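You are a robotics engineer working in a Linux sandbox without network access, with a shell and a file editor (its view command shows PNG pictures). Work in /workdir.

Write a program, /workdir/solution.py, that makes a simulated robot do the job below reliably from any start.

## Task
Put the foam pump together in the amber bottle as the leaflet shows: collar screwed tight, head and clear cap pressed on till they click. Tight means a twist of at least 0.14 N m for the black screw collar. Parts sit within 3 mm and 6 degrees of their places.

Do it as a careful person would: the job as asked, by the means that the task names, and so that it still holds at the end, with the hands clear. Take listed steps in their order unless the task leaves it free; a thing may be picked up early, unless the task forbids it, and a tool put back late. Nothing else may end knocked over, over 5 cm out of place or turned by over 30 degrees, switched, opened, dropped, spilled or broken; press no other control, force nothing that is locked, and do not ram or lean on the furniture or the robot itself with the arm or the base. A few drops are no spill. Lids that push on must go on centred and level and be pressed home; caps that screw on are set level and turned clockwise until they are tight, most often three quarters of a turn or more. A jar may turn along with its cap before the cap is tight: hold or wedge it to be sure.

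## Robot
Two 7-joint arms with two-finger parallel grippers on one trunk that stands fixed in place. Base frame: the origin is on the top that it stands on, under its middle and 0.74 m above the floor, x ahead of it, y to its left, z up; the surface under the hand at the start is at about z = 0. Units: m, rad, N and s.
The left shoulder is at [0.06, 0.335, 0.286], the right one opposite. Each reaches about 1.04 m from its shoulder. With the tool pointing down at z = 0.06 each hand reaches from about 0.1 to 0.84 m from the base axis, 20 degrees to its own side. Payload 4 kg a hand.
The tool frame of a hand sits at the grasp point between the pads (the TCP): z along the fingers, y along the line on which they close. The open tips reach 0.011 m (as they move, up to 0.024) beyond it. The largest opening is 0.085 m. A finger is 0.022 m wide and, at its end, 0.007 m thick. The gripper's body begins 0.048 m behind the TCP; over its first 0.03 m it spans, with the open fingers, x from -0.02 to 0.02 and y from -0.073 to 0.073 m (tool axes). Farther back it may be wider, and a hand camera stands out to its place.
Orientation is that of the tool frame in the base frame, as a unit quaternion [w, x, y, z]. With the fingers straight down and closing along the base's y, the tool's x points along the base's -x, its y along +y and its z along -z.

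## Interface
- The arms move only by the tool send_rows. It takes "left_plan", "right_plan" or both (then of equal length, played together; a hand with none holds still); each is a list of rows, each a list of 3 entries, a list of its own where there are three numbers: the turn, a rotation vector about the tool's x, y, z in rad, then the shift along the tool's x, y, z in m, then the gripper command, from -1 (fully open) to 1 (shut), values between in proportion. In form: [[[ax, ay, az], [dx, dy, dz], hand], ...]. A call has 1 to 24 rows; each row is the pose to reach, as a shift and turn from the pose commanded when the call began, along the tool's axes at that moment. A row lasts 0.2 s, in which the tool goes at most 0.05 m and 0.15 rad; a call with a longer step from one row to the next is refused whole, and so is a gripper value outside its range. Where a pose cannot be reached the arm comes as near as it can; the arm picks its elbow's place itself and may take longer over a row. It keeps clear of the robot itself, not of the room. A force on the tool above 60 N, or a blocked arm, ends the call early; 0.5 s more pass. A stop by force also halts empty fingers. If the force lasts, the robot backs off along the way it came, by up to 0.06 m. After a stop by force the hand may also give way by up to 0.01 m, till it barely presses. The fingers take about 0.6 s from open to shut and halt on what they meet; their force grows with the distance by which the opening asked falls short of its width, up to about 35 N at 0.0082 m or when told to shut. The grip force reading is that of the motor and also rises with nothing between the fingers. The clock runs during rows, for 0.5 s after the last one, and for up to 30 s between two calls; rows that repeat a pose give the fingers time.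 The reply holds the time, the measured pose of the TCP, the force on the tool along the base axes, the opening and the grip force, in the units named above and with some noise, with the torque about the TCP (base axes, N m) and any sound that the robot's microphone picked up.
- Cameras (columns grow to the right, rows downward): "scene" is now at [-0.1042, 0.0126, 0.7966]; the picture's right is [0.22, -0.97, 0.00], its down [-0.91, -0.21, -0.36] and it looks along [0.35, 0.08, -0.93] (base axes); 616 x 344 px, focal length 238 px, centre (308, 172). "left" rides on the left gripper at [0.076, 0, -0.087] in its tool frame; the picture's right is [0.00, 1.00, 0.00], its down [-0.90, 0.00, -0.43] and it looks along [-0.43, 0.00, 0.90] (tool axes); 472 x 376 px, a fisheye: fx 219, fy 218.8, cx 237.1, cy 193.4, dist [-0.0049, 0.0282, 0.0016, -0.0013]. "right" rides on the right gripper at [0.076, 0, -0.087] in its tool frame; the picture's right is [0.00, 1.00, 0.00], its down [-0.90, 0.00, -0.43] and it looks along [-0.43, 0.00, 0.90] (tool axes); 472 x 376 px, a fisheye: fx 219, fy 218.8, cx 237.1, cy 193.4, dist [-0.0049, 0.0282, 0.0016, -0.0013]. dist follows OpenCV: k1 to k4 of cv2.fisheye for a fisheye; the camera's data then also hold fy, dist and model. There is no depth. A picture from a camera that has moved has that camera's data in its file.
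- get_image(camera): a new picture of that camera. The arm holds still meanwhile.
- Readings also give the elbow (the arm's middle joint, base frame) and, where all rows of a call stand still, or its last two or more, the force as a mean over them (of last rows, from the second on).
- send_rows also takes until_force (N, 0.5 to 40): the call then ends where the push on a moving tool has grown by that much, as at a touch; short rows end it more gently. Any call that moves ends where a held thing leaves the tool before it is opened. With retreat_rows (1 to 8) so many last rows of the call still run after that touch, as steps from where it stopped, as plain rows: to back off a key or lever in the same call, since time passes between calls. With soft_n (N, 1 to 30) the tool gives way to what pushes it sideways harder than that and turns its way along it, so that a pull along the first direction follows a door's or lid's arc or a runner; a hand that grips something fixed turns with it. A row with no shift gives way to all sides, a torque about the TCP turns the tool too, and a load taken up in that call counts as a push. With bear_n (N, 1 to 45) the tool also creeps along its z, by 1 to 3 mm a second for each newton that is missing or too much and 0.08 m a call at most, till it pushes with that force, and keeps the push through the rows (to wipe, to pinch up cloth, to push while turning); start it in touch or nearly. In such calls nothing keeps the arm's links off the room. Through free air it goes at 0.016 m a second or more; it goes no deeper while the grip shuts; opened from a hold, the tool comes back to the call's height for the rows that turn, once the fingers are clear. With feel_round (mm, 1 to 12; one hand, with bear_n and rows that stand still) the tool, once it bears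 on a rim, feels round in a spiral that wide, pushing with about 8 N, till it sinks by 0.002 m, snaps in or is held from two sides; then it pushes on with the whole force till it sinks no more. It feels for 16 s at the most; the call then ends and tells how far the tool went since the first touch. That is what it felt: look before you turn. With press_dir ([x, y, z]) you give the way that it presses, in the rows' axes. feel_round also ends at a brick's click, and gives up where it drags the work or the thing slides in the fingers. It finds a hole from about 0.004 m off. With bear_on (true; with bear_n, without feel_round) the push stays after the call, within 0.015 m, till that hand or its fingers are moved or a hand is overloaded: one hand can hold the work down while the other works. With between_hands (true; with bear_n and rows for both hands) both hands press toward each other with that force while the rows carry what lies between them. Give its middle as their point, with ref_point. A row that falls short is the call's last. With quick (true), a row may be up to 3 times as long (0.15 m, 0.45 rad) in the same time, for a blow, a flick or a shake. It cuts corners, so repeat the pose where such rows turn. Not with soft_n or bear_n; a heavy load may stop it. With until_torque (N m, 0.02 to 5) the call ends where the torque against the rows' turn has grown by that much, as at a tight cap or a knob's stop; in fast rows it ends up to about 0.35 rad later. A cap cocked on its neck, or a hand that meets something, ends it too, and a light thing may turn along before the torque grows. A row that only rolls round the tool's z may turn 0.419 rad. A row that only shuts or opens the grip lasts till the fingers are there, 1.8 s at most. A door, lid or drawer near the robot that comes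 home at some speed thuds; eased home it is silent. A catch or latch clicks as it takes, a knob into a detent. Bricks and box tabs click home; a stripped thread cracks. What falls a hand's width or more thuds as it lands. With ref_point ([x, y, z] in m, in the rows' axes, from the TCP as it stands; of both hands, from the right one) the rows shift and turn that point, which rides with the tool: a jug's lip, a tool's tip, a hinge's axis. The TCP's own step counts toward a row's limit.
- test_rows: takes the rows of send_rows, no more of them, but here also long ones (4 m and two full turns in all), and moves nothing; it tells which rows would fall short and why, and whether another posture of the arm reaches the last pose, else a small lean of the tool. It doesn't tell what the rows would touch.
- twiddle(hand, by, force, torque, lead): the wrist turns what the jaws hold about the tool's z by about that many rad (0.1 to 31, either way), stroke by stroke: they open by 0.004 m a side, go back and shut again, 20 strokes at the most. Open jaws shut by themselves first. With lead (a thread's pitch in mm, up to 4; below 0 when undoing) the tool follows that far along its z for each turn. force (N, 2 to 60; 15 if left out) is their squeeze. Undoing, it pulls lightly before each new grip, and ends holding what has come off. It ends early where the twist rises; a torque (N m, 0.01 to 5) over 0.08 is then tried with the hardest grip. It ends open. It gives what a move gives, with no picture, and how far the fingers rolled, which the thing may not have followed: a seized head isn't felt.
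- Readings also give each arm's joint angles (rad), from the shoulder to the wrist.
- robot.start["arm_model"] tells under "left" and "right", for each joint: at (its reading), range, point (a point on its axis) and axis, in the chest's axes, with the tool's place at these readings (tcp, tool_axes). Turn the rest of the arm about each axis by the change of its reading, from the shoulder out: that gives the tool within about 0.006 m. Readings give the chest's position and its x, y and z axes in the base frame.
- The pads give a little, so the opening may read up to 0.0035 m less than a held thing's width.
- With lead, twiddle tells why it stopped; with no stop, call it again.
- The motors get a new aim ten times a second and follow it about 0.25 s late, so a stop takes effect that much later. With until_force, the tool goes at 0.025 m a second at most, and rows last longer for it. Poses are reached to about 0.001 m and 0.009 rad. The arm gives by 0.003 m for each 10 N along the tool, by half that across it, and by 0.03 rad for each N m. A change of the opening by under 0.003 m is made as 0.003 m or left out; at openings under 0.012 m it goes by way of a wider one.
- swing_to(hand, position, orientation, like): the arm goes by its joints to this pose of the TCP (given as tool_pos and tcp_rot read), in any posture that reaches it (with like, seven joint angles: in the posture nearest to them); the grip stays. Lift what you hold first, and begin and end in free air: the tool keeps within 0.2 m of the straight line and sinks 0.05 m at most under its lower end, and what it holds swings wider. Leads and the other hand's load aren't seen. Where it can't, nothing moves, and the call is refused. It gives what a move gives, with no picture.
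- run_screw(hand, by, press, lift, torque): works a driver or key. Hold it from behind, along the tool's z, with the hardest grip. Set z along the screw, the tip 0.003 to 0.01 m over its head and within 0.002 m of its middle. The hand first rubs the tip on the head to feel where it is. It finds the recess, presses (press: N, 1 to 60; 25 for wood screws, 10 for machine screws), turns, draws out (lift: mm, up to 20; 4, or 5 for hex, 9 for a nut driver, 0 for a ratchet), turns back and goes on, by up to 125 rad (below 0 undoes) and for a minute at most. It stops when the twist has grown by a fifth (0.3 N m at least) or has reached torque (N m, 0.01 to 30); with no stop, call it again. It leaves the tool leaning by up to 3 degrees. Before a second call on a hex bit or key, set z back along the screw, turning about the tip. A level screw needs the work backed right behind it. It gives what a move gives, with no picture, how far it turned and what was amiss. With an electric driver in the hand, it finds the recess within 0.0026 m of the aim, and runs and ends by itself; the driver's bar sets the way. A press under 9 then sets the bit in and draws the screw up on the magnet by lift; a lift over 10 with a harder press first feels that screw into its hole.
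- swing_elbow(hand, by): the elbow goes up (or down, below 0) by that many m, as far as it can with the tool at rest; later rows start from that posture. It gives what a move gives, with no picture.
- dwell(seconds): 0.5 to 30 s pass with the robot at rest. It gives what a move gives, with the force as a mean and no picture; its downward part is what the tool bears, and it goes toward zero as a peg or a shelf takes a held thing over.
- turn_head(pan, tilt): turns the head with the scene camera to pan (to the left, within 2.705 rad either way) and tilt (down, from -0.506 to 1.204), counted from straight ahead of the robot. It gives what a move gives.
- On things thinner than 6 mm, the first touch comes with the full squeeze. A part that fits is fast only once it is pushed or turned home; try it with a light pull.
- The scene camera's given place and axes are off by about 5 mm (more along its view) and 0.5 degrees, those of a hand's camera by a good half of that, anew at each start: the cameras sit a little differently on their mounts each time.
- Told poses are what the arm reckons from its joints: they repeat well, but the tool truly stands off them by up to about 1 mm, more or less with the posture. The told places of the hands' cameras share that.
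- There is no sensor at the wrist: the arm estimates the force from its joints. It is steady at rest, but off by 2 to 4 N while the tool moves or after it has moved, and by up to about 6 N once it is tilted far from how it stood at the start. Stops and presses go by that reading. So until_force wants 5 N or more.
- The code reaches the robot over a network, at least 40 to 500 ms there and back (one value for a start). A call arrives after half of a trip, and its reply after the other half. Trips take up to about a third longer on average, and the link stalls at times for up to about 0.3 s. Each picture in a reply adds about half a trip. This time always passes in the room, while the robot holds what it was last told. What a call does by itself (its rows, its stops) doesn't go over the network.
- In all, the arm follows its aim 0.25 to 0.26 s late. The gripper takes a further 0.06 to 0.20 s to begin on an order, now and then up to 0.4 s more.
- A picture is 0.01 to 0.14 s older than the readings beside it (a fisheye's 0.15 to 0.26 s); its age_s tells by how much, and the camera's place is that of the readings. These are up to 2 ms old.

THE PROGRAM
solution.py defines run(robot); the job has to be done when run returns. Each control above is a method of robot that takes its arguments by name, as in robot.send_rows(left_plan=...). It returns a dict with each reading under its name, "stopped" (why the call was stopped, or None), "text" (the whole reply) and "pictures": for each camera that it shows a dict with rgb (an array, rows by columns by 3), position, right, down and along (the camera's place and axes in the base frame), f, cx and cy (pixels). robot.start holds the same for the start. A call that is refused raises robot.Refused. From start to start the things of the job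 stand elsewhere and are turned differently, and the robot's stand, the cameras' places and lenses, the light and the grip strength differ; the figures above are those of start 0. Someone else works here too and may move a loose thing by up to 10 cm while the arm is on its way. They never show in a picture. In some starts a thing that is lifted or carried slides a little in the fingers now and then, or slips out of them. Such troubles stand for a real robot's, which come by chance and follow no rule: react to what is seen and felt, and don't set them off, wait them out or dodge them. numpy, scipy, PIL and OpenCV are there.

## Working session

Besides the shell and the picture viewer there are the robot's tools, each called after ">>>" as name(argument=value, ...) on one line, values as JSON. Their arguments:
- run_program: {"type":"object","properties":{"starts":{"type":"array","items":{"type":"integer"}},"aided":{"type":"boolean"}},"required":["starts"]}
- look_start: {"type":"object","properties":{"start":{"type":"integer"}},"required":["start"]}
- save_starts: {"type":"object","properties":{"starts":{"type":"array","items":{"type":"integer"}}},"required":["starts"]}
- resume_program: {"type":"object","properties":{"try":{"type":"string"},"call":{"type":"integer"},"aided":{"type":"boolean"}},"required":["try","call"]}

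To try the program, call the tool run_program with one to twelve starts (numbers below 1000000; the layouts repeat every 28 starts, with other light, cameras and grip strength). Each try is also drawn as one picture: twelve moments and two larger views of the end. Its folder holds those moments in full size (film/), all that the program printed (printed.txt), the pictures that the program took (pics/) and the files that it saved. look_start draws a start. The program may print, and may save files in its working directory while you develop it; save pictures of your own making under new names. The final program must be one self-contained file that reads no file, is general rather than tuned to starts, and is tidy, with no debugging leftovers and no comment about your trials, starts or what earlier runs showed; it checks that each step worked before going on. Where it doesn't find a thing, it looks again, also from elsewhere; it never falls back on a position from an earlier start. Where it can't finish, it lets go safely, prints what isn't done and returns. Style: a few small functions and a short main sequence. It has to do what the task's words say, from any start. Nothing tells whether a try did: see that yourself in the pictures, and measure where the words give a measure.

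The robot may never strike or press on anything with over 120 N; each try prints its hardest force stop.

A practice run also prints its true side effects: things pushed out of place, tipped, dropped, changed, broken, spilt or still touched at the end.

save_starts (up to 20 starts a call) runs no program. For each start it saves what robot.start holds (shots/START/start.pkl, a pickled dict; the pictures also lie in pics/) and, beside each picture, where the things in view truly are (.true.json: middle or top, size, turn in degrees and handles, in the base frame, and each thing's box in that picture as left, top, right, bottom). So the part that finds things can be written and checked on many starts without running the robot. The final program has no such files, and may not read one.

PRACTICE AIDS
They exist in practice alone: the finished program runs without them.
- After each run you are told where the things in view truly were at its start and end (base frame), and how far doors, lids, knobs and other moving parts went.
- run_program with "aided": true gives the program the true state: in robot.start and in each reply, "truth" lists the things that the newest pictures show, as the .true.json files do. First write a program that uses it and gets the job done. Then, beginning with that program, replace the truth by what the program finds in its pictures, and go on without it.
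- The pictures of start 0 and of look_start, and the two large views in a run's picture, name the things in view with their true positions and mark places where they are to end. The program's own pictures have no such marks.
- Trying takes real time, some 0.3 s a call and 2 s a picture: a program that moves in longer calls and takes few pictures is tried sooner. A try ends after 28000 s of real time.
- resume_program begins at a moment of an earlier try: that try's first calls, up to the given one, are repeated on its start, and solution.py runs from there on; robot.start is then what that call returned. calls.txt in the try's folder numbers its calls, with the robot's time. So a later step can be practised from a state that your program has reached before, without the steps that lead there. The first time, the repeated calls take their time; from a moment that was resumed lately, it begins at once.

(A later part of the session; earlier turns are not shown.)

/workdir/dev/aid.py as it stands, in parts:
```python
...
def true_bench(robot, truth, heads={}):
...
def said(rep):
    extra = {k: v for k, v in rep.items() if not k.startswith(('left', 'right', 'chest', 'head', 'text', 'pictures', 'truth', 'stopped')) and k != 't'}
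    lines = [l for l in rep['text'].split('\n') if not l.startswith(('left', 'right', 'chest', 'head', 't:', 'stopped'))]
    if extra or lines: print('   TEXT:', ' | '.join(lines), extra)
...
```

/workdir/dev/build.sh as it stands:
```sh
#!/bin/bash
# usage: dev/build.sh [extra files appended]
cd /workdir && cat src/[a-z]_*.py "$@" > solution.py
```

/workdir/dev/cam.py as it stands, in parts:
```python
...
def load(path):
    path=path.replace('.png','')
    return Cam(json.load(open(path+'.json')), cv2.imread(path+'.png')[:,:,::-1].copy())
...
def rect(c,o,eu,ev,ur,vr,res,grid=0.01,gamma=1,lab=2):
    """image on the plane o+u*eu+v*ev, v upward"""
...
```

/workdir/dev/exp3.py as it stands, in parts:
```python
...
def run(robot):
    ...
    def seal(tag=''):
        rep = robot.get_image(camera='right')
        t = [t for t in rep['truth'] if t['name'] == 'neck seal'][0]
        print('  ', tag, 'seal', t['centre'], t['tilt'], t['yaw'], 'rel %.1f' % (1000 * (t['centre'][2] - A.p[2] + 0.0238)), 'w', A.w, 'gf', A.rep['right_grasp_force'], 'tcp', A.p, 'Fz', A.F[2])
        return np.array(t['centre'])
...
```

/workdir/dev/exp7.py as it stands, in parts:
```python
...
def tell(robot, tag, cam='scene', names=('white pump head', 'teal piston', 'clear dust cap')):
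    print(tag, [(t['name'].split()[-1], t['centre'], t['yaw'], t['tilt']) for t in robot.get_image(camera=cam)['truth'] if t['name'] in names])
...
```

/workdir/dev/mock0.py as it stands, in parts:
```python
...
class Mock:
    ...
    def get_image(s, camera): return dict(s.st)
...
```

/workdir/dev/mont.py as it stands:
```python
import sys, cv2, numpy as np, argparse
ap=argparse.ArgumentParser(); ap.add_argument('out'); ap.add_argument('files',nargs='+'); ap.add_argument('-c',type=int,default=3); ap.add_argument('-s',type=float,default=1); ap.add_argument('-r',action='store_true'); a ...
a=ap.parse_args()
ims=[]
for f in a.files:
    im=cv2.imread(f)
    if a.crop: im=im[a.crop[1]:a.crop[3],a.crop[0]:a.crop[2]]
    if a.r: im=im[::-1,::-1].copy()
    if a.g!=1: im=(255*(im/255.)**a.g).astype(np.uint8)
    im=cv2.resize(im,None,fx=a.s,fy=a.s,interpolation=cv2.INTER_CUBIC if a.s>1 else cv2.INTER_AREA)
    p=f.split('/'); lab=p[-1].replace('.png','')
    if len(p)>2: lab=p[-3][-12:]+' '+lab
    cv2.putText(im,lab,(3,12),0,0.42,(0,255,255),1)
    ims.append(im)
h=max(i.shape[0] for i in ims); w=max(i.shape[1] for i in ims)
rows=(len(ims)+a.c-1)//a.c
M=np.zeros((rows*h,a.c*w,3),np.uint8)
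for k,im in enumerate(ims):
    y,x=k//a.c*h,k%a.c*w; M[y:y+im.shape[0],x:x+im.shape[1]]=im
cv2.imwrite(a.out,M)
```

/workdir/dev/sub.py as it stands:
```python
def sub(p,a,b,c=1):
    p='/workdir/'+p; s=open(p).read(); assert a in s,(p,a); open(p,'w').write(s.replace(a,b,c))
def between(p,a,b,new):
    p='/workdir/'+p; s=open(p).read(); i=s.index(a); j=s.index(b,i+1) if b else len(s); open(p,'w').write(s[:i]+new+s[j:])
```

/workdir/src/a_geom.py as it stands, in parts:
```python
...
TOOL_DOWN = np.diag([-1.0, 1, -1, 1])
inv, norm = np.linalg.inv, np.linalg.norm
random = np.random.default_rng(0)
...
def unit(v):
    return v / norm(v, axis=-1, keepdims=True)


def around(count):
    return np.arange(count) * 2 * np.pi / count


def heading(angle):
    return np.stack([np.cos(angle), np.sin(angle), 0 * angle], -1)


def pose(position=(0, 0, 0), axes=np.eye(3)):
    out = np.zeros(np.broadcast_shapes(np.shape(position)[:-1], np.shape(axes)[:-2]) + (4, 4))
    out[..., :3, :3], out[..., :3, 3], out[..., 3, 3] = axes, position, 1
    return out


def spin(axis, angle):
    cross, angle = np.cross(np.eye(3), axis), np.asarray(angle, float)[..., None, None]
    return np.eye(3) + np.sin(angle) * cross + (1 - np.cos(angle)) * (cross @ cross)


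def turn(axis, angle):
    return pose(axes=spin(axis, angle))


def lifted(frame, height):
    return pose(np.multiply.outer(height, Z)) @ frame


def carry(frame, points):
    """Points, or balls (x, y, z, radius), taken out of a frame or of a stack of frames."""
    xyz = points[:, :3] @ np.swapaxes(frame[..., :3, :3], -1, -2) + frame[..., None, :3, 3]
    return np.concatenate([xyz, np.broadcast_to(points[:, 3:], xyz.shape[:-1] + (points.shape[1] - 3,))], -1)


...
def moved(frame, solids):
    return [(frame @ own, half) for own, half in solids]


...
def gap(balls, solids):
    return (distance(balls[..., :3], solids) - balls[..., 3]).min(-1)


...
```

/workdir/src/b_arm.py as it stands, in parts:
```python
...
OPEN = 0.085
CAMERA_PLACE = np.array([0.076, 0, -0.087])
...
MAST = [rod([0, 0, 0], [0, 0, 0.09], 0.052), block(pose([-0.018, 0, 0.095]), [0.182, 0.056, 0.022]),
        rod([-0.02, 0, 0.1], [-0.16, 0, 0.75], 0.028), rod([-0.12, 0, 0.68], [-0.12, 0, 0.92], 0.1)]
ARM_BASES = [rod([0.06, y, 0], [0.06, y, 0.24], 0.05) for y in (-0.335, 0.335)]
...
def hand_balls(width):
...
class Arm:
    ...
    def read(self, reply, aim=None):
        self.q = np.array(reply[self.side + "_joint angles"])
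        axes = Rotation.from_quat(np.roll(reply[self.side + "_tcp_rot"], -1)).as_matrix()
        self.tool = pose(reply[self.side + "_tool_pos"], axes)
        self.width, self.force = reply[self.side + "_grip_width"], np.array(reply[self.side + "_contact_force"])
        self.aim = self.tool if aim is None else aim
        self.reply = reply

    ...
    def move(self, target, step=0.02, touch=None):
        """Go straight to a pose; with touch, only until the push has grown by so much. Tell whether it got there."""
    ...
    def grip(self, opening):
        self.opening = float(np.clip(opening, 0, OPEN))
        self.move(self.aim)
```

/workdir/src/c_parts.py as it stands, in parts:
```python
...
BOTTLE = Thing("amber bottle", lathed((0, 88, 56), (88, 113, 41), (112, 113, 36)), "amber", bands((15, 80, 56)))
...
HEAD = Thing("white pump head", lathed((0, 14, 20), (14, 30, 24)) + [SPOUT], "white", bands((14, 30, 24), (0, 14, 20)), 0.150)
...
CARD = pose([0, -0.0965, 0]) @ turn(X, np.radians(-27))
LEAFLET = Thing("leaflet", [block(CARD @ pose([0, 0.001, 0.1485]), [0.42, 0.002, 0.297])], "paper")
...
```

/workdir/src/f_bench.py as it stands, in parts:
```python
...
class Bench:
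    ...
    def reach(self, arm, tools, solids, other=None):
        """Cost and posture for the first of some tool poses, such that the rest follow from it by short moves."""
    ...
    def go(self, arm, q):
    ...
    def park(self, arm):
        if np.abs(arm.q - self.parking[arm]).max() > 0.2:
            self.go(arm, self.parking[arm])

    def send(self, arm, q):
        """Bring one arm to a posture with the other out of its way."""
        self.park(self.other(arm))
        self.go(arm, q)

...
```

>>> resume_program(try="032_start24", call=369, aided=true)

```text
start 24: the program ran to its end; ended at 400 s after 26 calls; force stops 0; side effects: none; picture: runs/033_start24/film.png
truly, at the start (base frame, m): amber bottle middle [0.199, 0.166, 0.057], turned -102.0 degrees; neck seal middle [0.112, 0.015, 0.026], turned -90.0 degrees; pump barrel middle [0.192, -0.195, 0.072], turned -90.0 degrees; pump spring middle [0.112, -0.055, 0.035], turned -90.0 degrees; teal piston middle [0.172, 0.005, 0.035], turned -25.0 degrees; yellow gauze insert middle [0.112, -0.125, 0.031], turned -90.0 degrees; black screw collar middle [0.192, -0.055, 0.028], turned -90.0 degrees; white pump head middle [0.032, -0.241, 0.011], turned -141.0 degrees; clear dust cap middle [0.192, -0.125, 0.036], turned -90.0 degrees; leaflet middle [0.414, 0.129, 0.133], turned -81.0 degrees; pump drying board middle [0.152, -0.09, 0.047], turned -90.0 degrees
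truly, at the end (base frame, m): amber bottle middle [0.199, 0.167, 0.057], turned -119.0 degrees; teal piston middle [0.199, 0.168, 0.134], turned -45.0 degrees; black screw collar middle [0.199, 0.167, 0.119], turned -163.0 degrees; white pump head middle [0.194, 0.167, 0.17], turned -158.0 degrees; clear dust cap middle [0.192, -0.125, 0.036], turned -90.0 degrees; leaflet middle [0.414, 0.129, 0.133], turned -81.0 degrees; pump drying board middle [0.152, -0.09, 0.047], turned -90.0 degrees
0 [0.1991 0.1675 0.2118] 0.2108 [ 2.3 -1.6  1.9] 0.0 
    [('piston', [0.199, 0.168, 0.133], -45.0, 1), ('head', [0.194, 0.166, 0.171], -158.0, 23), ('cap', [0.192, -0.125, 0.036], -90.0, 0)]
1 [0.1992 0.1678 0.2111] 0.2093 [ 1.8 -2.3  3.9] 0.0 
2 [0.1997 0.167  0.2112] 0.2078 [-0.3  0.2  8.6] 0.0 
3 [0.1999 0.1667 0.211 ] 0.211 [-1.9 -0.4 12.6] 0.0 
    [('piston', [0.2, 0.167, 0.134], -45.0, 1), ('head', [0.195, 0.166, 0.17], -158.0, 23), ('cap', [0.192, -0.125, 0.036], -90.0, 0)]
4 [0.2002 0.1661 0.2107] 0.2095 [-1.1 -1.2 16.4] 0.0 
5 [0.2    0.1665 0.2106] 0.208 [-1.4 -1.  18.4] 0.0 
6 [0.2003 0.1658 0.2105] 0.2105 [-1.3 -0.5 23.6] 0.0 
    [('piston', [0.2, 0.167, 0.134], -45.0, 2), ('head', [0.195, 0.165, 0.17], -159.0, 24), ('cap', [0.192, -0.125, 0.036], -90.0, 0)]
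7 [0.2004 0.1658 0.2104] 0.209 [-1.4  0.9 26.3] 0.0 
8 [0.2005 0.1656 0.2104] 0.2075 [-2.5  1.2 32.5] 0.0 
9 [0.2001 0.1655 0.2102] 0.2102 [-2.9  0.9 33.4] 0.0 
    [('piston', [0.2, 0.167, 0.134], -45.0, 2), ('head', [0.195, 0.165, 0.17], -159.0, 24), ('cap', [0.192, -0.125, 0.036], -90.0, 0)]
10 [0.2001 0.1651 0.2102] 0.2087 [-2.6  0.9 37.2] 0.0 
11 [0.2009 0.165  0.2102] 0.2072 [-3.4  2.3 44.1] 0.0 
12 [0.2003 0.1645 0.2102] 0.2102 [-3.5  1.5 46. ] 0.0 
    [('piston', [0.2, 0.167, 0.134], -45.0, 3), ('head', [0.195, 0.164, 0.17], -159.0, 25), ('cap', [0.192, -0.125, 0.036], -90.0, 0)]
up [0.1979 0.1713 0.2333] 0.2333 [0.6 0.  0.1] 0.0 
end [('piston', [0.199, 0.168, 0.134], -45.0, 0), ('head', [0.194, 0.167, 0.17], -158.0, 22), ('cap', [0.192, -0.125, 0.036], -90.0, 0)]
```

```bash
cd /workdir; ls runs/033_start24/pics | grep png | tail; cd runs/033_start24/pics; python3 /workdir/dev/mont.py /workdir/pics/m.png ../../032_start24/pics/417_left.png ../../032_start24/pics/419_left.png ../../032_start24/pics/422_left.png $(ls *left.png | tail -6 | sed -n '1p;5p;6p') -c 3 -s 3 --crop 160 110 320 290
```

```text
422_scene.png
423_scene.png
429_left.png
433_left.png
437_left.png
441_left.png
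445_left.png
449_left.png
```

View /workdir/pics/m.png

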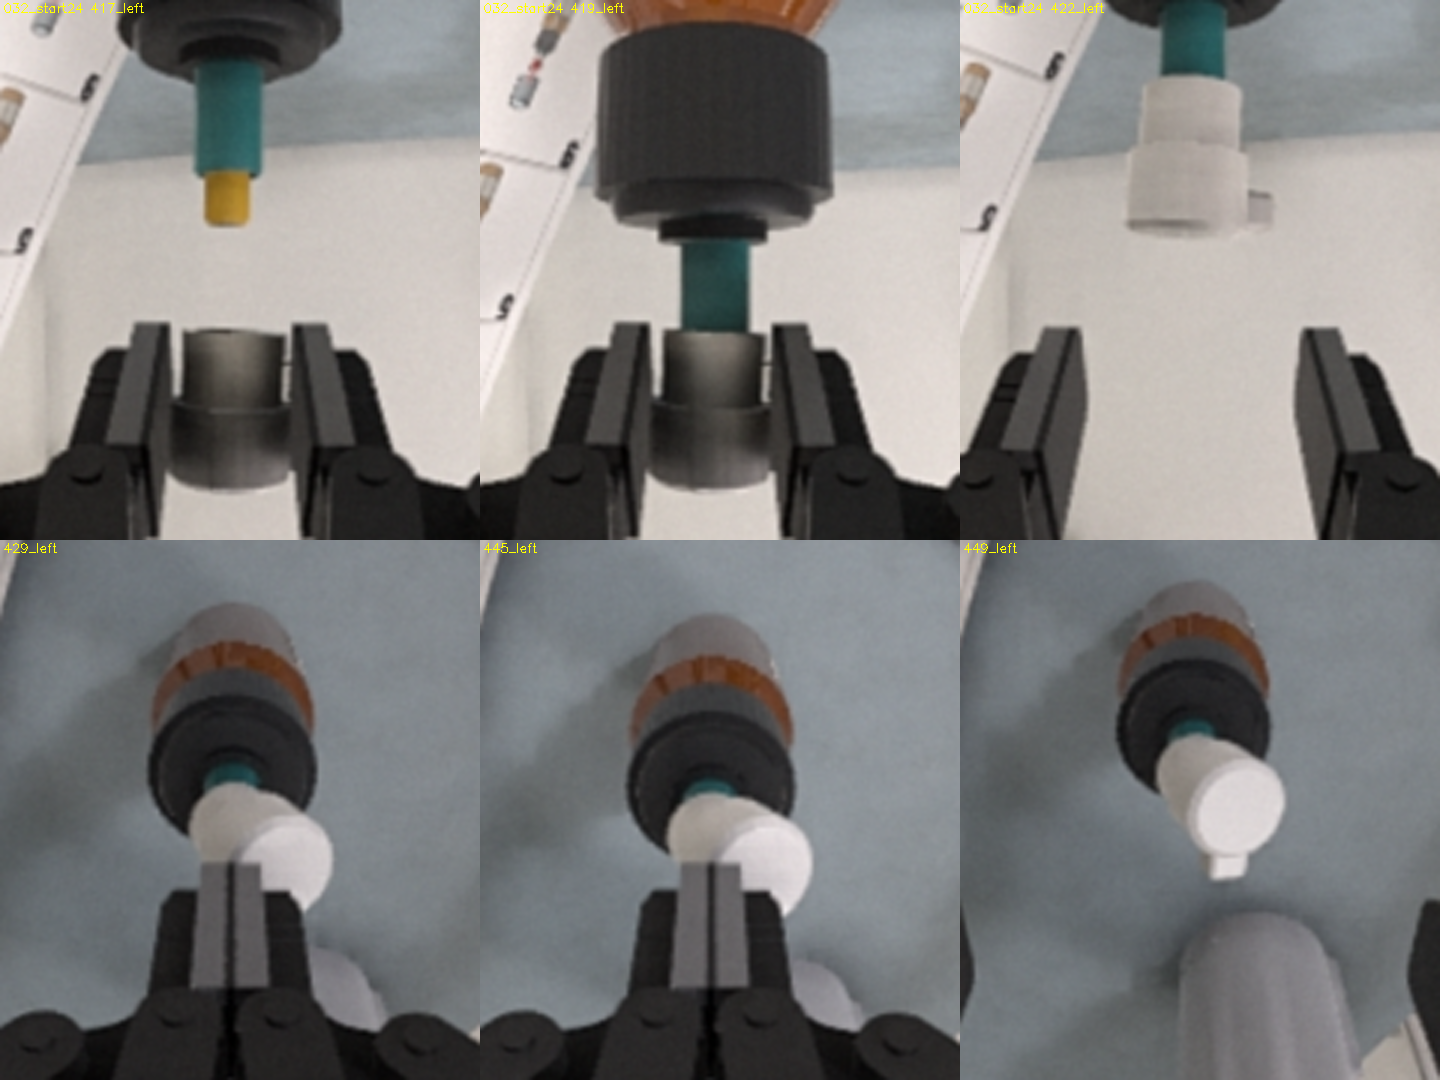

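```bash
cd /workdir; ls pics; cat dev/cam.py
```

```text
a.png
b.png
c.png
d.png
m.png
m0.png
m1.png
m2.png
import numpy as np, cv2, json
class Cam:
    def __init__(s, d, rgb=None):
        s.d=d; s.p=np.array(d['position'],float); R=np.array([d['right'],d['down'],d['along']],float)
        u,_,v=np.linalg.svd(R); s.R=u@v
        s.f=np.array([d['f'],d.get('fy',d['f'])]); s.c=np.array([d['cx'],d['cy']]); s.k=d.get('dist'); s.rgb=rgb
    def proj(s,P):
        X=(np.asarray(P,float)-s.p)@s.R.T
        if s.k is None: return X[...,:2]/X[...,2:]*s.f+s.c
        r=np.linalg.norm(X[...,:2],axis=-1)+1e-12; th=np.arctan2(r,X[...,2]); t2=th*th; k=s.k
        td=th*(1+t2*(k[0]+t2*(k[1]+t2*(k[2]+t2*k[3]))))
        return X[...,:2]*(td/r)[...,None]*s.f+s.c
    def ray(s,uv):
        x=(np.asarray(uv,float)-s.c)/s.f
        if s.k is None: d=np.concatenate([x,np.ones_like(x[...,:1])],-1)
        else:
            td=np.linalg.norm(x,axis=-1)+1e-12; th=td.copy(); k=s.k
            for _ in range(8):
                t2=th*th; th=td/(1+t2*(k[0]+t2*(k[1]+t2*(k[2]+t2*k[3]))))
            d=np.concatenate([x*(np.sin(th)/td)[...,None],np.cos(th)[...,None]],-1)
        d=d@s.R; return d/np.linalg.norm(d,axis=-1,keepdims=True)
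    def hit(s,uv,z=0):
        d=s.ray(uv); return s.p+d*((z-s.p[2])/d[...,2])[...,None]
def load(path):
    path=path.replace('.png','')
    return Cam(json.load(open(path+'.json')), cv2.imread(path+'.png')[:,:,::-1].copy())
def tri(cams,uvs):
    A=np.zeros((3,3));b=np.zeros(3)
    for c,uv in zip(cams,uvs):
        d=c.ray(uv);M=np.eye(3)-np.outer(d,d);A+=M;b+=M@c.p
    return np.linalg.solve(A,b)
def rect(c,o,eu,ev,ur,vr,res,grid=0.01,gamma=1,lab=2):
    """image on the plane o+u*eu+v*ev, v upward"""
    us=np.arange(ur[0],ur[1],res); vs=np.arange(vr[1],vr[0],-res)
    P=np.asarray(o)+us[None,:,None]*np.asarray(eu)+vs[:,None,None]*np.asarray(ev)
    uv=c.proj(P).astype(np.float32)
    im=cv2.remap(c.rgb[:,:,::-1],uv[...,0],uv[...,1],cv2.INTER_CUBIC)
    im=(255*(im/255.)**gamma).astype(np.uint8)
    if grid:
        ov=im.copy()
        for k in range(int(np.ceil(ur[0]/grid)),int(ur[1]/grid)+1):
            x=int(round((k*grid-ur[0])/res)); cv2.line(ov,(x,0),(x,len(vs)),(0,255,0) if k%lab==0 else (0,140,0),1)
            if k%lab==0: cv2.putText(im,'%g'%round(k*grid*1000),(x+1,11),0,0.38,(0,0,255),1); cv2.putText(ov,'%g'%round(k*grid*1000),(x+1,11),0,0.38,(0,0,255),1)
        for k in range(int(np.ceil(vr[0]/grid)),int(vr[1]/grid)+1):
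            y=int(round((vr[1]-k*grid)/res)); cv2.line(ov,(0,y),(len(us),y),(0,255,0) if k%lab==0 else (0,140,0),1)
            if k%lab==0: cv2.putText(im,'%g'%round(k*grid*1000),(1,y-1),0,0.38,(0,0,255),1); cv2.putText(ov,'%g'%round(k*grid*1000),(1,y-1),0,0.38,(0,0,255),1)
        im=cv2.addWeighted(im,0.7,ov,0.3,0)
    return im
def side(path, axis_xy, zr, res=0.00015, half=0.035, gamma=0.7, grid=0.005):
    c=load(path); o=np.array([axis_xy[0],axis_xy[1],0.]); d=o-c.p; d[2]=0; d/=np.linalg.norm(d)
    return rect(c,o,np.cross(d,[0,0,1.]),[0,0,1],(-half,half),zr,res,grid=grid,gamma=gamma)
```

```bash
cd /workdir; ls runs/00[345]*/pics | grep png | tr '\n' ' '; cd runs; python3 /workdir/dev/mont.py /workdir/pics/m.png $(ls 004_start0/pics/*.png | grep -v scene | head -20) -c 5 -s 0.6
```

```text
000_left.png 000_right.png 000_scene.png 000_left.png 000_right.png 000_scene.png 003_left.png 006_left.png 008_left.png 010_left.png 013_left.png 016_left.png 018_left.png 020_left.png 023_left.png 026_left.png 028_left.png 030_left.png 033_left.png 037_right.png 039_right.png 042_right.png 044_right.png 047_right.png 000_left.png 000_right.png 000_scene.png 004_right.png 006_right.png 009_right.png 011_right.png 017_right.png 019_right.png 022_scene.png 023_right.png 025_scene.png 026_right.png 028_scene.png 029_right.png 031_scene.png 032_right.png 
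```

View /workdir/pics/m.png

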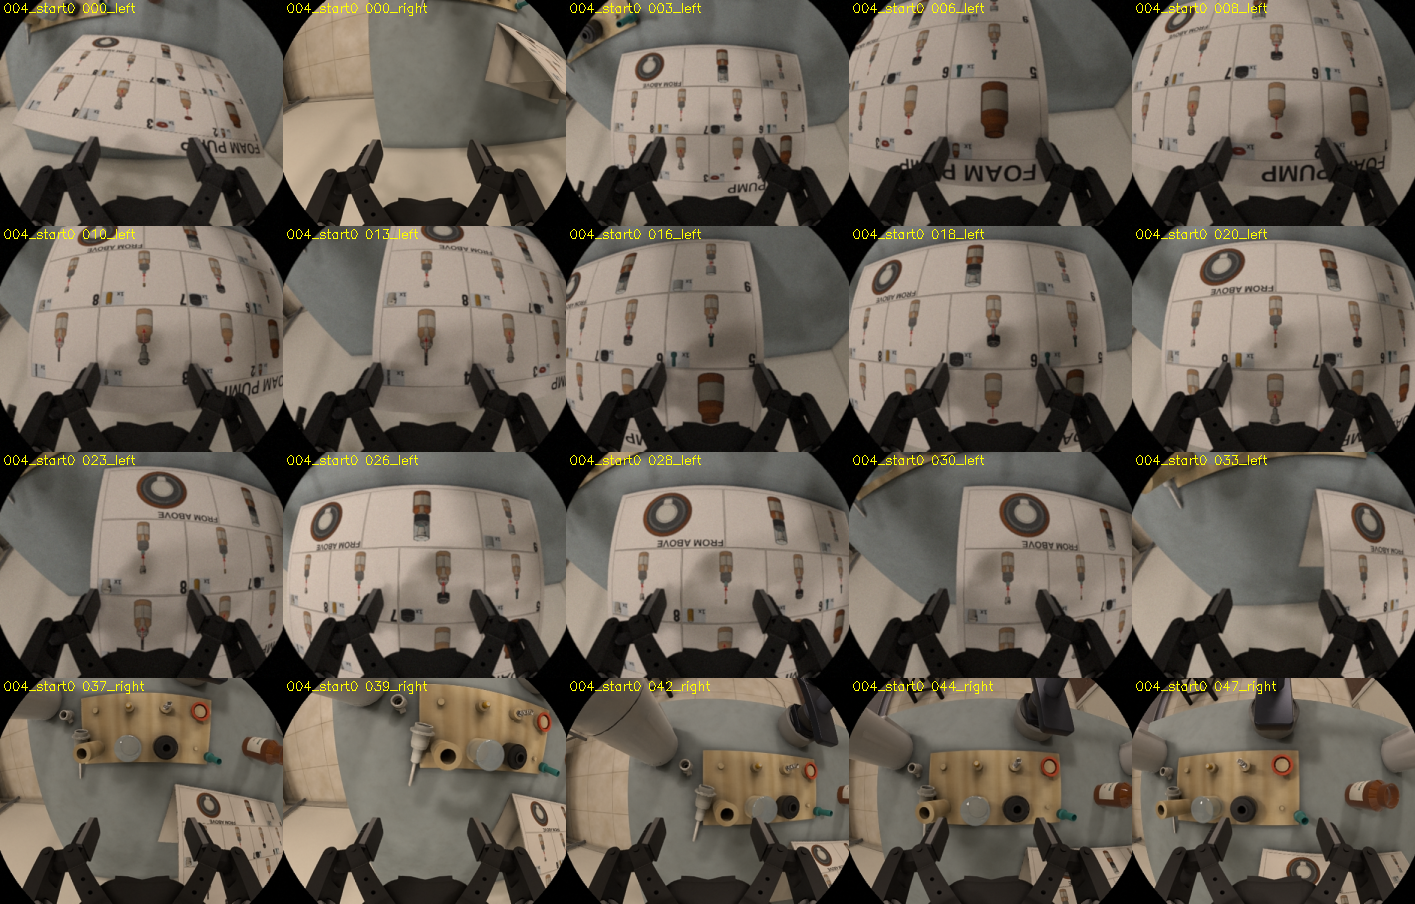

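```bash
cd /workdir; cat > dev/exp10.py <<'E'

def run(robot):
    b = true_bench(robot, [t for t in robot.start['truth'] if t['centre'][2] < 0.5])
    card = b.places[LEAFLET] @ CARD
    arm = b.arms[0]
    b.park(b.arms[1])
    solids = [s for s in b.solids(LEAFLET)] + moved(b.places[LEAFLET], LEAFLET.solids)
    b.solids = lambda *a: solids
    for x, z in [(0.05, 0.135), (0.155, 0.135), (-0.14, 0.045), (0.0, 0.045), (0.14, 0.045)]:
        P = (card @ [x, 0, z, 1])[:3]; opts = []
        for _ in range(1500):
            R = card[:3, :3] @ spin(X, -np.pi / 2) @ spin(Z, random.uniform(0, 7)) @ spin(Y, random.uniform(0, 1.2))
            look = R @ np.array([-0.43, 0, 0.9]); d = random.uniform(0.05, 0.12)
            view = unit(card[:3, 1] + 0.2 * random.standard_normal(3))
            if view @ look < np.cos(0.6) or view @ R[:, 0] < -0.45: continue
            T = pose(P - d * view, R) @ pose(-CAMERA_PLACE)
            if gap(carry(T, hand_balls(OPEN)), solids + MAST + ARM_BASES) > 0.012: opts.append((d, T))
        opts.sort(key=lambda o: o[0]); n = 0
        for d, T in opts:
            f = b.reach(arm, [T], solids)
            if f:
                try: b.go(arm, f[1])
                except Trouble as e: print(e); continue
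                print(x, z, d); robot.get_image(camera='left'); n += 1
                if n == 3: break
E
dev/build.sh dev/aid.py dev/exp10.py; python3 -c "
import json,glob
for s in (19,26):
    print([ (t['name'],t['centre'],t['yaw']) for t in json.load(open(glob.glob(f'shots/{s}/pics/*scene.true.json')[0]))['things'] if t['name']=='leaflet'])"
```

```text
[('leaflet', [0.435, 0.272, 0.133], -89.0)]
[('leaflet', [0.41, 0.287, 0.133], -104.0)]
```

>>> run_program(starts=[19,26], aided=true)

```text
start 19: the program ran to its end; ended at 19 s after 10 calls; force stops 0; side effects: none; picture: runs/034_start19/film.png
truly, at the start (base frame, m): amber bottle middle [0.197, 0.152, 0.057], turned -123.0 degrees; neck seal middle [0.112, 0.015, 0.026], turned -90.0 degrees; pump barrel middle [0.192, -0.195, 0.072], turned -90.0 degrees; pump spring middle [0.112, -0.055, 0.035], turned -90.0 degrees; teal piston middle [0.22, 0.098, 0.009], turned -4.0 degrees; yellow gauze insert middle [0.112, -0.125, 0.031], turned -90.0 degrees; black screw collar middle [0.192, -0.055, 0.028], turned -90.0 degrees; white pump head middle [0.057, -0.156, 0.011], turned -177.0 degrees; clear dust cap middle [0.192, -0.125, 0.036], turned -90.0 degrees; leaflet middle [0.435, 0.272, 0.133], turned -89.0 degrees
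truly, at the end (base frame, m): amber bottle middle [0.197, 0.152, 0.057], turned -123.0 degrees; neck seal middle [0.112, 0.015, 0.026], turned -90.0 degrees; pump barrel middle [0.192, -0.195, 0.072], turned -90.0 degrees; teal piston middle [0.22, 0.098, 0.009], turned -4.0 degrees; yellow gauze insert middle [0.112, -0.125, 0.031], turned -90.0 degrees; black screw collar middle [0.192, -0.055, 0.028], turned -90.0 degrees; white pump head middle [0.057, -0.156, 0.011], turned -177.0 degrees; clear dust cap middle [0.192, -0.125, 0.036], turned -90.0 degrees; leaflet middle [0.435, 0.272, 0.133], turned -89.0 degrees; pump drying board middle [0.152, -0.09, 0.047], turned -90.0 degrees
swing left [ 0.99  0.75 -0.82  2.35  1.47  1.8   2.46] [ 0.98  1.27 -0.74  2.41  1.72  1.88  2.3 ] got [ 0.06 -0.06  0.09 -0.   -0.01 -0.11 -0.02] [0.345 0.077 0.064] 12.2
0.155 0.135 0.11553196199134626
0.155 0.135 0.11875356243785158
0.155 0.135 0.11984723248875381

start 26: the program ran to its end; ended at 18 s after 7 calls; force stops 0; side effects: none; picture: runs/034_start26/film.png
truly, at the start (base frame, m): amber bottle middle [0.186, 0.135, 0.057], turned -92.0 degrees; neck seal middle [0.112, 0.015, 0.026], turned -90.0 degrees; pump barrel middle [0.231, -0.189, 0.016], turned -19.0 degrees; pump spring middle [0.112, -0.055, 0.035], turned -90.0 degrees; teal piston middle [0.201, 0.037, 0.035], turned 171.0 degrees; yellow gauze insert middle [0.112, -0.125, 0.031], turned -90.0 degrees; black screw collar middle [0.192, -0.055, 0.028], turned -90.0 degrees; white pump head middle [0.096, -0.223, 0.02], turned -176.0 degrees; clear dust cap middle [0.192, -0.125, 0.036], turned -90.0 degrees; leaflet middle [0.41, 0.287, 0.133], turned -104.0 degrees
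truly, at the end (base frame, m): amber bottle middle [0.186, 0.135, 0.057], turned -92.0 degrees; neck seal middle [0.112, 0.015, 0.026], turned -90.0 degrees; pump barrel middle [0.231, -0.189, 0.016], turned -19.0 degrees; teal piston middle [0.201, 0.037, 0.035], turned 171.0 degrees; black screw collar middle [0.192, -0.055, 0.028], turned -90.0 degrees; white pump head middle [0.096, -0.223, 0.02], turned -176.0 degrees; clear dust cap middle [0.192, -0.125, 0.036], turned -90.0 degrees; leaflet middle [0.41, 0.287, 0.133], turned -104.0 degrees
-0.14 0.045 0.11786269381830064
```

```bash
cd /workdir; python3 - <<'E'
import sys; sys.path.insert(0,'dev')
from sub import *
sub('dev/exp10.py',"arm = b.arms[0]\n    b.park(b.arms[1])","arm = b.arms[1]\n    b.park(b.arms[0])")
sub('dev/exp10.py',"camera='left'","camera='right'")
sub('dev/exp10.py',"1500","5000")
sub('dev/exp10.py',"0.05, 0.12","0.05, 0.14")
sub('dev/exp10.py',"> 0.012","> 0.008")
E
dev/build.sh dev/aid.py dev/exp10.py
```

```text
(no output)
```

>>> run_program(starts=[0,26], aided=true)

```text
start 0: the program ran to its end; ended at 149 s after 60 calls; force stops 0; side effects: none; picture: runs/035_start0/film.png
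truly, at the start (base frame, m): amber bottle middle [0.168, 0.183, 0.057], turned -71.0 degrees; neck seal middle [0.112, 0.015, 0.026], turned -90.0 degrees; pump barrel middle [0.208, -0.236, 0.016], turned -108.0 degrees; pump spring middle [0.112, -0.055, 0.035], turned -90.0 degrees; teal piston middle [0.208, 0.049, 0.035], turned 17.0 degrees; yellow gauze insert middle [0.112, -0.125, 0.031], turned -90.0 degrees; black screw collar middle [0.192, -0.055, 0.028], turned -90.0 degrees; white pump head middle [0.114, -0.261, 0.015], turned -71.0 degrees; clear dust cap middle [0.192, -0.125, 0.036], turned -90.0 degrees; leaflet middle [0.405, 0.17, 0.133], turned -99.0 degrees
truly, at the end (base frame, m): amber bottle middle [0.168, 0.183, 0.057], turned -71.0 degrees; neck seal middle [0.112, 0.015, 0.026], turned -90.0 degrees; pump barrel middle [0.208, -0.236, 0.016], turned -108.0 degrees; pump spring middle [0.112, -0.055, 0.035], turned -90.0 degrees; teal piston middle [0.208, 0.049, 0.035], turned 17.0 degrees; yellow gauze insert middle [0.112, -0.125, 0.031], turned -90.0 degrees; black screw collar middle [0.192, -0.055, 0.028], turned -90.0 degrees; white pump head middle [0.114, -0.261, 0.015], turned -71.0 degrees; clear dust cap middle [0.192, -0.125, 0.036], turned -90.0 degrees; leaflet middle [0.405, 0.17, 0.133], turned -99.0 degrees; pump drying board middle [0.152, -0.09, 0.047], turned -90.0 degrees
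0.05 0.135 0.10985226657080066
0.05 0.135 0.11173402445454969
0.05 0.135 0.11191088584660386
0.155 0.135 0.060057123771282035
0.155 0.135 0.08938375943205604
0.155 0.135 0.1012167270113728
swing right [ 1.4   1.08 -0.24  1.48 -1.44 -1.14  2.01] [ 1.42  1.14 -0.27  1.42 -1.58 -1.28  2.23] got [ 0.33 -0.01  0.59  0.02 -0.41  0.39  0.1 ] [0.331 0.262 0.066] 80.4
swing right [ 1.36  1.02 -0.24  1.52 -1.3  -1.    1.82] [ 1.42  1.14 -0.27  1.42 -1.58 -1.28  2.23] got [ 0.33 -0.01  0.59  0.02 -0.41  0.39  0.1 ] [0.331 0.262 0.066] 80.4
swing right [ 1.28  0.9  -0.26  1.63 -0.98 -0.76  1.4 ] [ 1.42  1.14 -0.27  1.42 -1.58 -1.28  2.23] got [ 0.33 -0.01  0.59  0.02 -0.41  0.39  0.1 ] [0.331 0.262 0.066] 80.4
swing right [ 1.15  0.65 -0.22  1.85 -0.38 -0.24  0.56] [ 1.42  1.14 -0.27  1.42 -1.58 -1.28  2.23] got [ 0.33 -0.01  0.59  0.02 -0.41  0.39  0.1 ] [0.331 0.262 0.066] 80.4
-0.14 0.045 0.12587690082098463
-0.14 0.045 0.13367878896329743
-0.14 0.045 0.13430571214944376
0.0 0.045 0.11953334892675468
swing right [ 1.74  0.72  0.45  1.71 -1.51 -0.51 -2.19] [ 1.67  0.64  0.4   1.85  0.47  0.03 -0.6 ] got [ 0.01  0.    0.01  0.   -0.12 -0.    0.11] [0.24  0.278 0.149] 120.4
0.0 0.045 0.13550648605167298
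0.0 0.045 0.13827277591501552
0.14 0.045 0.11598026914844667
0.14 0.045 0.11619134709775011
0.14 0.045 0.11684371791473681

start 26: the program ran to its end; ended at 75 s after 39 calls; force stops 0; side effects: none; picture: runs/035_start26/film.png
truly, at the start (base frame, m): amber bottle middle [0.186, 0.135, 0.057], turned -92.0 degrees; neck seal middle [0.112, 0.015, 0.026], turned -90.0 degrees; pump barrel middle [0.231, -0.189, 0.016], turned -19.0 degrees; pump spring middle [0.112, -0.055, 0.035], turned -90.0 degrees; teal piston middle [0.201, 0.037, 0.035], turned 171.0 degrees; yellow gauze insert middle [0.112, -0.125, 0.031], turned -90.0 degrees; black screw collar middle [0.192, -0.055, 0.028], turned -90.0 degrees; white pump head middle [0.096, -0.223, 0.02], turned -176.0 degrees; clear dust cap middle [0.192, -0.125, 0.036], turned -90.0 degrees; leaflet middle [0.41, 0.287, 0.133], turned -104.0 degrees
truly, at the end (base frame, m): amber bottle middle [0.186, 0.135, 0.057], turned -92.0 degrees; neck seal middle [0.112, 0.015, 0.026], turned -90.0 degrees; pump barrel middle [0.231, -0.189, 0.016], turned -19.0 degrees; pump spring middle [0.112, -0.055, 0.035], turned -90.0 degrees; teal piston middle [0.201, 0.037, 0.035], turned 171.0 degrees; yellow gauze insert middle [0.112, -0.125, 0.031], turned -90.0 degrees; black screw collar middle [0.192, -0.055, 0.028], turned -90.0 degrees; white pump head middle [0.096, -0.223, 0.02], turned -176.0 degrees; clear dust cap middle [0.192, -0.125, 0.036], turned -90.0 degrees; leaflet middle [0.41, 0.287, 0.133], turned -104.0 degrees; pump drying board middle [0.152, -0.09, 0.047], turned -90.0 degrees
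0.05 0.135 0.1222768211719233
0.05 0.135 0.12230604465669004
0.05 0.135 0.12569817445775727
0.155 0.135 0.060057123771282035
0.155 0.135 0.10149473774045357
0.155 0.135 0.11175961701842411
0.0 0.045 0.1311627383680673
0.0 0.045 0.13903376057865285
0.14 0.045 0.12049012891442588
0.14 0.045 0.12269132941312706
0.14 0.045 0.1284233662918482
```

```bash
cd /workdir; cat > dev/t.py <<'E'
import sys,glob; sys.path.insert(0,'dev')
from cam import *
exec(open('src/a_geom.py').read()+open('src/b_arm.py').read()+open('src/c_parts.py').read())
card=pose([0.405,0.17,0])@turn(Z,np.radians(-99))@CARD
fs=sorted(glob.glob('runs/035_start0/pics/*right.png'))[1:]
tg=[(0.05, 0.135), (0.155, 0.135), (-0.14, 0.045), (0.0, 0.045), (0.14, 0.045)]
ims=[]
for k,i in enumerate((0,3,6,9,12)):
    x,z=tg[k]
    ims.append(rect(load(fs[i]),card[:3,3],card[:3,0],card[:3,2],(x-0.025,x+0.025-1e-6),(z-0.05,z+0.06-1e-6),0.00015,grid=0,gamma=0.8)[:730,:330])
cv2.imwrite('pics/m.png',np.hstack(ims))
E
python3 dev/t.py
```

```text
(no output)
```

View /workdir/pics/m.png

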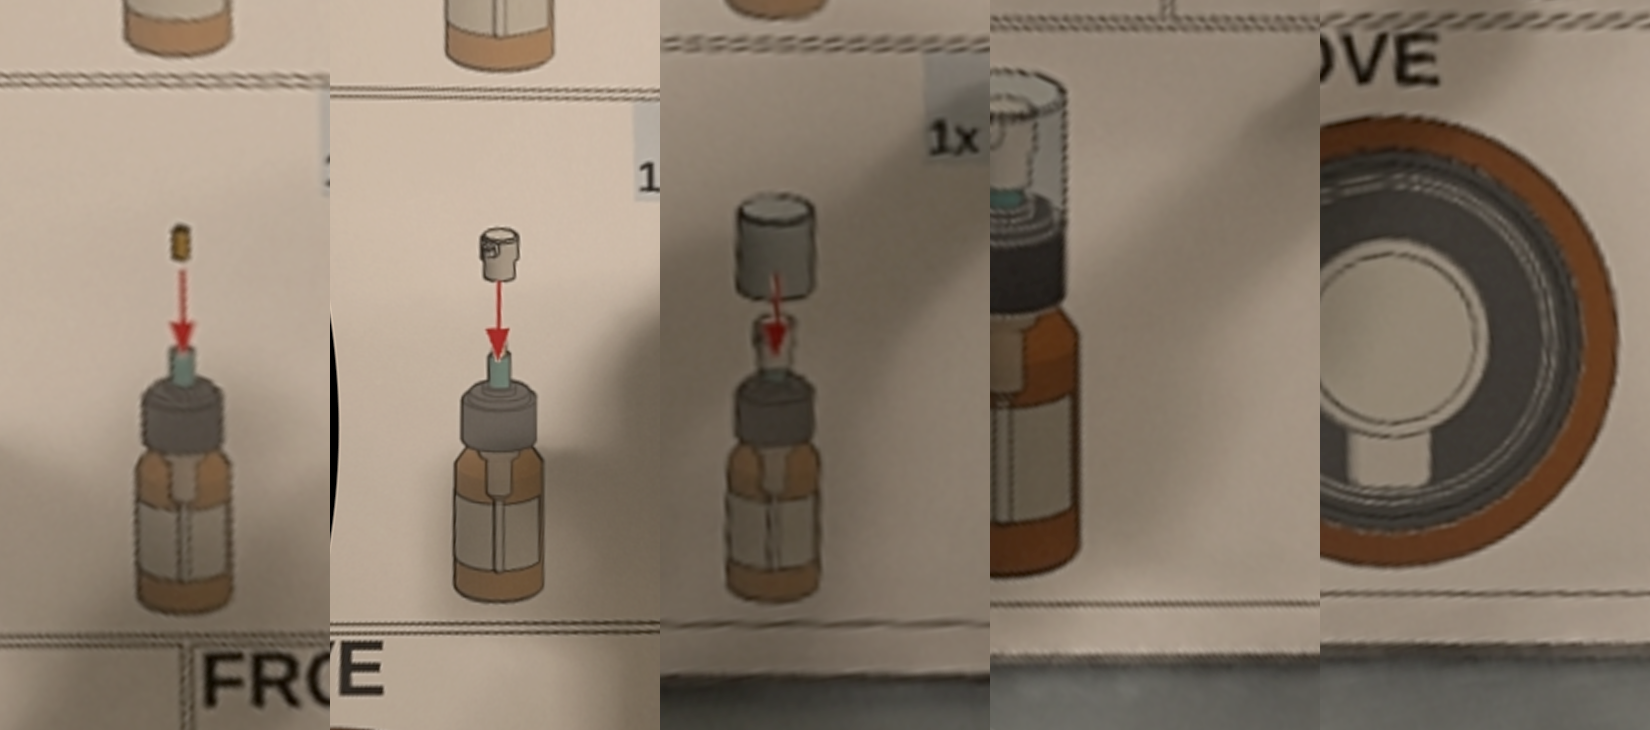

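```bash
cd /workdir; cat > dev/exp11.py <<'E'

def run(robot):
    b = true_bench(robot, [t for t in robot.start['truth'] if t['centre'][2] < 0.5])
    solids = b.solids()
    P = (b.places[HEAD] @ [0, 0, 0, 1])[:3]
    for lean in (0, 0.25, 0.5):
        opts = []
        for _ in range(3000):
            R = spin(Z, random.uniform(0, 7)) @ TOOL_DOWN[:3, :3] @ spin(Y, random.uniform(0, 1.4))
            look = R @ np.array([-0.43, 0, 0.9]); d = random.uniform(0.04, 0.12)
            view = spin(Z, random.uniform(0, 7)) @ spin(Y, lean) @ -Z
            if view @ look < np.cos(0.6) or view @ R[:, 0] < -0.45: continue
            T = pose(P - d * view, R) @ pose(-CAMERA_PLACE)
            if gap(carry(T, hand_balls(OPEN)), solids + MAST + ARM_BASES) > 0.01: opts.append((d, T))
        opts.sort(key=lambda o: o[0])
        for (d, T), arm in itertools.product(opts, b.arms):
            f = b.reach(arm, [T], solids)
            if f:
                try: b.send(arm, f[1])
                except Trouble as e: print(e); continue
                print(lean, d, arm.side); robot.get_image(camera=arm.side); break
E
dev/build.sh dev/aid.py dev/exp11.py
```

```text
(no output)
```

>>> run_program(starts=[0,3], aided=true)

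```text
start 0: the program ran to its end; ended at 39 s after 11 calls; force stops 0; side effects: none; picture: runs/036_start0/film.png
truly, at the start (base frame, m): amber bottle middle [0.168, 0.183, 0.057], turned -71.0 degrees; neck seal middle [0.112, 0.015, 0.026], turned -90.0 degrees; pump barrel middle [0.208, -0.236, 0.016], turned -108.0 degrees; pump spring middle [0.112, -0.055, 0.035], turned -90.0 degrees; teal piston middle [0.208, 0.049, 0.035], turned 17.0 degrees; yellow gauze insert middle [0.112, -0.125, 0.031], turned -90.0 degrees; black screw collar middle [0.192, -0.055, 0.028], turned -90.0 degrees; white pump head middle [0.114, -0.261, 0.015], turned -71.0 degrees; clear dust cap middle [0.192, -0.125, 0.036], turned -90.0 degrees; leaflet middle [0.405, 0.17, 0.133], turned -99.0 degrees
truly, at the end (base frame, m): amber bottle middle [0.168, 0.183, 0.057], turned -71.0 degrees; neck seal middle [0.112, 0.015, 0.026], turned -90.0 degrees; pump barrel middle [0.208, -0.236, 0.016], turned -108.0 degrees; pump spring middle [0.112, -0.055, 0.035], turned -90.0 degrees; teal piston middle [0.208, 0.049, 0.035], turned 17.0 degrees; yellow gauze insert middle [0.112, -0.125, 0.031], turned -90.0 degrees; black screw collar middle [0.192, -0.055, 0.028], turned -90.0 degrees; white pump head middle [0.114, -0.261, 0.015], turned -71.0 degrees; clear dust cap middle [0.192, -0.125, 0.036], turned -90.0 degrees; pump drying board middle [0.152, -0.09, 0.047], turned -90.0 degrees
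0 0.09577967141789595 left
0.25 0.0958650719754969 left

start 3: the program ran to its end; ended at 25 s after 10 calls; force stops 0; side effects: none; picture: runs/036_start3/film.png
truly, at the start (base frame, m): amber bottle middle [0.179, 0.137, 0.057], turned -74.0 degrees; neck seal middle [0.102, 0.019, 0.026], turned -90.0 degrees; pump barrel middle [0.204, -0.224, 0.017], turned 84.0 degrees; pump spring middle [0.101, -0.051, 0.035], turned -90.0 degrees; teal piston middle [0.175, 0.049, 0.035], turned -122.0 degrees; yellow gauze insert middle [0.101, -0.121, 0.031], turned -90.0 degrees; black screw collar middle [0.181, -0.051, 0.028], turned -90.0 degrees; white pump head middle [0.098, -0.249, 0.015], turned -86.0 degrees; clear dust cap middle [0.181, -0.121, 0.036], turned -90.0 degrees; leaflet middle [0.417, 0.212, 0.133], turned -71.0 degrees; pump drying board middle [0.141, -0.086, 0.047], turned -90.0 degrees
truly, at the end (base frame, m): amber bottle middle [0.179, 0.137, 0.057], turned -74.0 degrees; neck seal middle [0.102, 0.019, 0.026], turned -90.0 degrees; pump barrel middle [0.204, -0.224, 0.017], turned 84.0 degrees; pump spring middle [0.101, -0.051, 0.035], turned -90.0 degrees; teal piston middle [0.175, 0.049, 0.035], turned -122.0 degrees; yellow gauze insert middle [0.101, -0.121, 0.031], turned -90.0 degrees; black screw collar middle [0.181, -0.051, 0.028], turned -90.0 degrees; white pump head middle [0.098, -0.249, 0.015], turned -86.0 degrees; clear dust cap middle [0.181, -0.121, 0.036], turned -90.0 degrees; pump drying board middle [0.141, -0.086, 0.047], turned -90.0 degrees
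0 0.09139354287636262 left
0.25 0.10085017779813235 left
0.5 0.11822617394293713 left
```

```bash
cd /workdir; cat > dev/t.py <<'E'
import sys,glob; sys.path.insert(0,'dev')
from cam import *
ims=[]
for r,c in (('036_start0',(0.114,-0.261,0.03)),('036_start3',(0.098,-0.249,0.03))):
  for f in sorted(glob.glob(f'runs/{r}/pics/*left.png'))[1:]:
    ims.append(rect(load(f),np.array(c),[1,0,0],[0,1,0],(-0.028,0.028-1e-6),(-0.028,0.028-1e-6),0.00016,grid=0,gamma=0.7)[:345,:345])
cv2.imwrite('pics/m.png',np.hstack(ims))
E
python3 dev/t.py
```

```text
(no output)
```

View /workdir/pics/m.png

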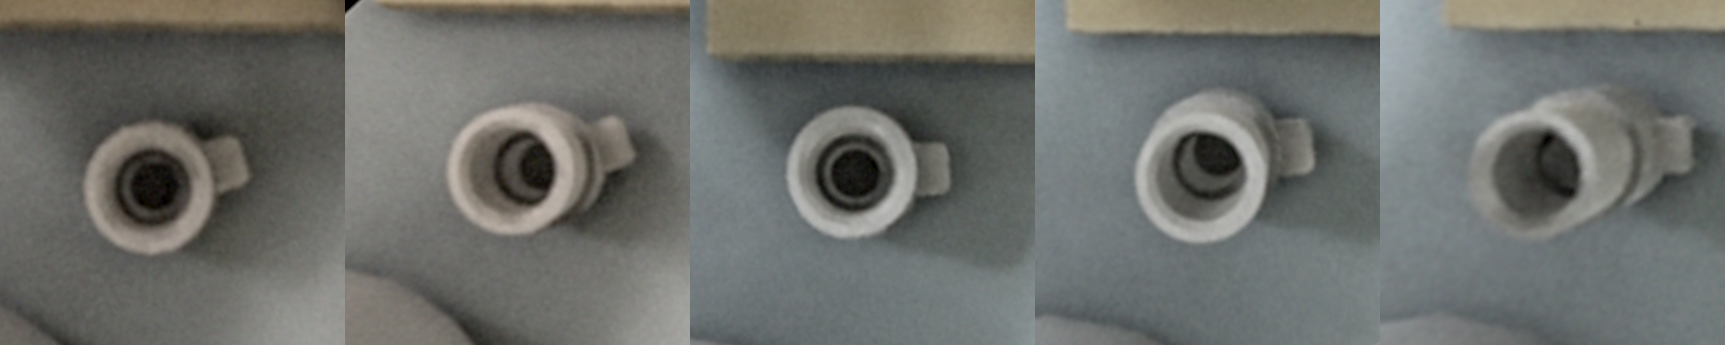

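```bash
cd /workdir
python3 - <<'E'
import sys; sys.path.insert(0,'dev')
from sub import *
between('dev/exp7.py',"    print(arm.move(lifted(seat",None,'''    T = seat @ g.tool; foot = lambda: (arm.tool @ inv(g.tool))[2, 3]
    offs = np.vstack([[0, 0, 0], 0.0013 * heading(around(6)), 0.0026 * heading(around(12))])
    h = 0.025
    for off in offs:
        arm.move(pose(off) @ lifted(T, h))
        arm.move(pose(off) @ lifted(T, -0.012), 0.002, 6); print(np.round(off, 4), round(foot(), 4), arm.force); said(arm.reply)
        if foot() < 0.152: break
        h = foot() - 0.150 + 0.002; arm.move(pose(off) @ lifted(T, h))
    tell(robot, 'down', arm.side)
    arm.grip(g.opening); arm.move(lifted(arm.aim, 0.05)); tell(robot, 'released', arm.side); robot.dwell(seconds=3); tell(robot, 'released')
''')
E
dev/build.sh dev/aid.py dev/exp7.py
```

```text
(no output)
```

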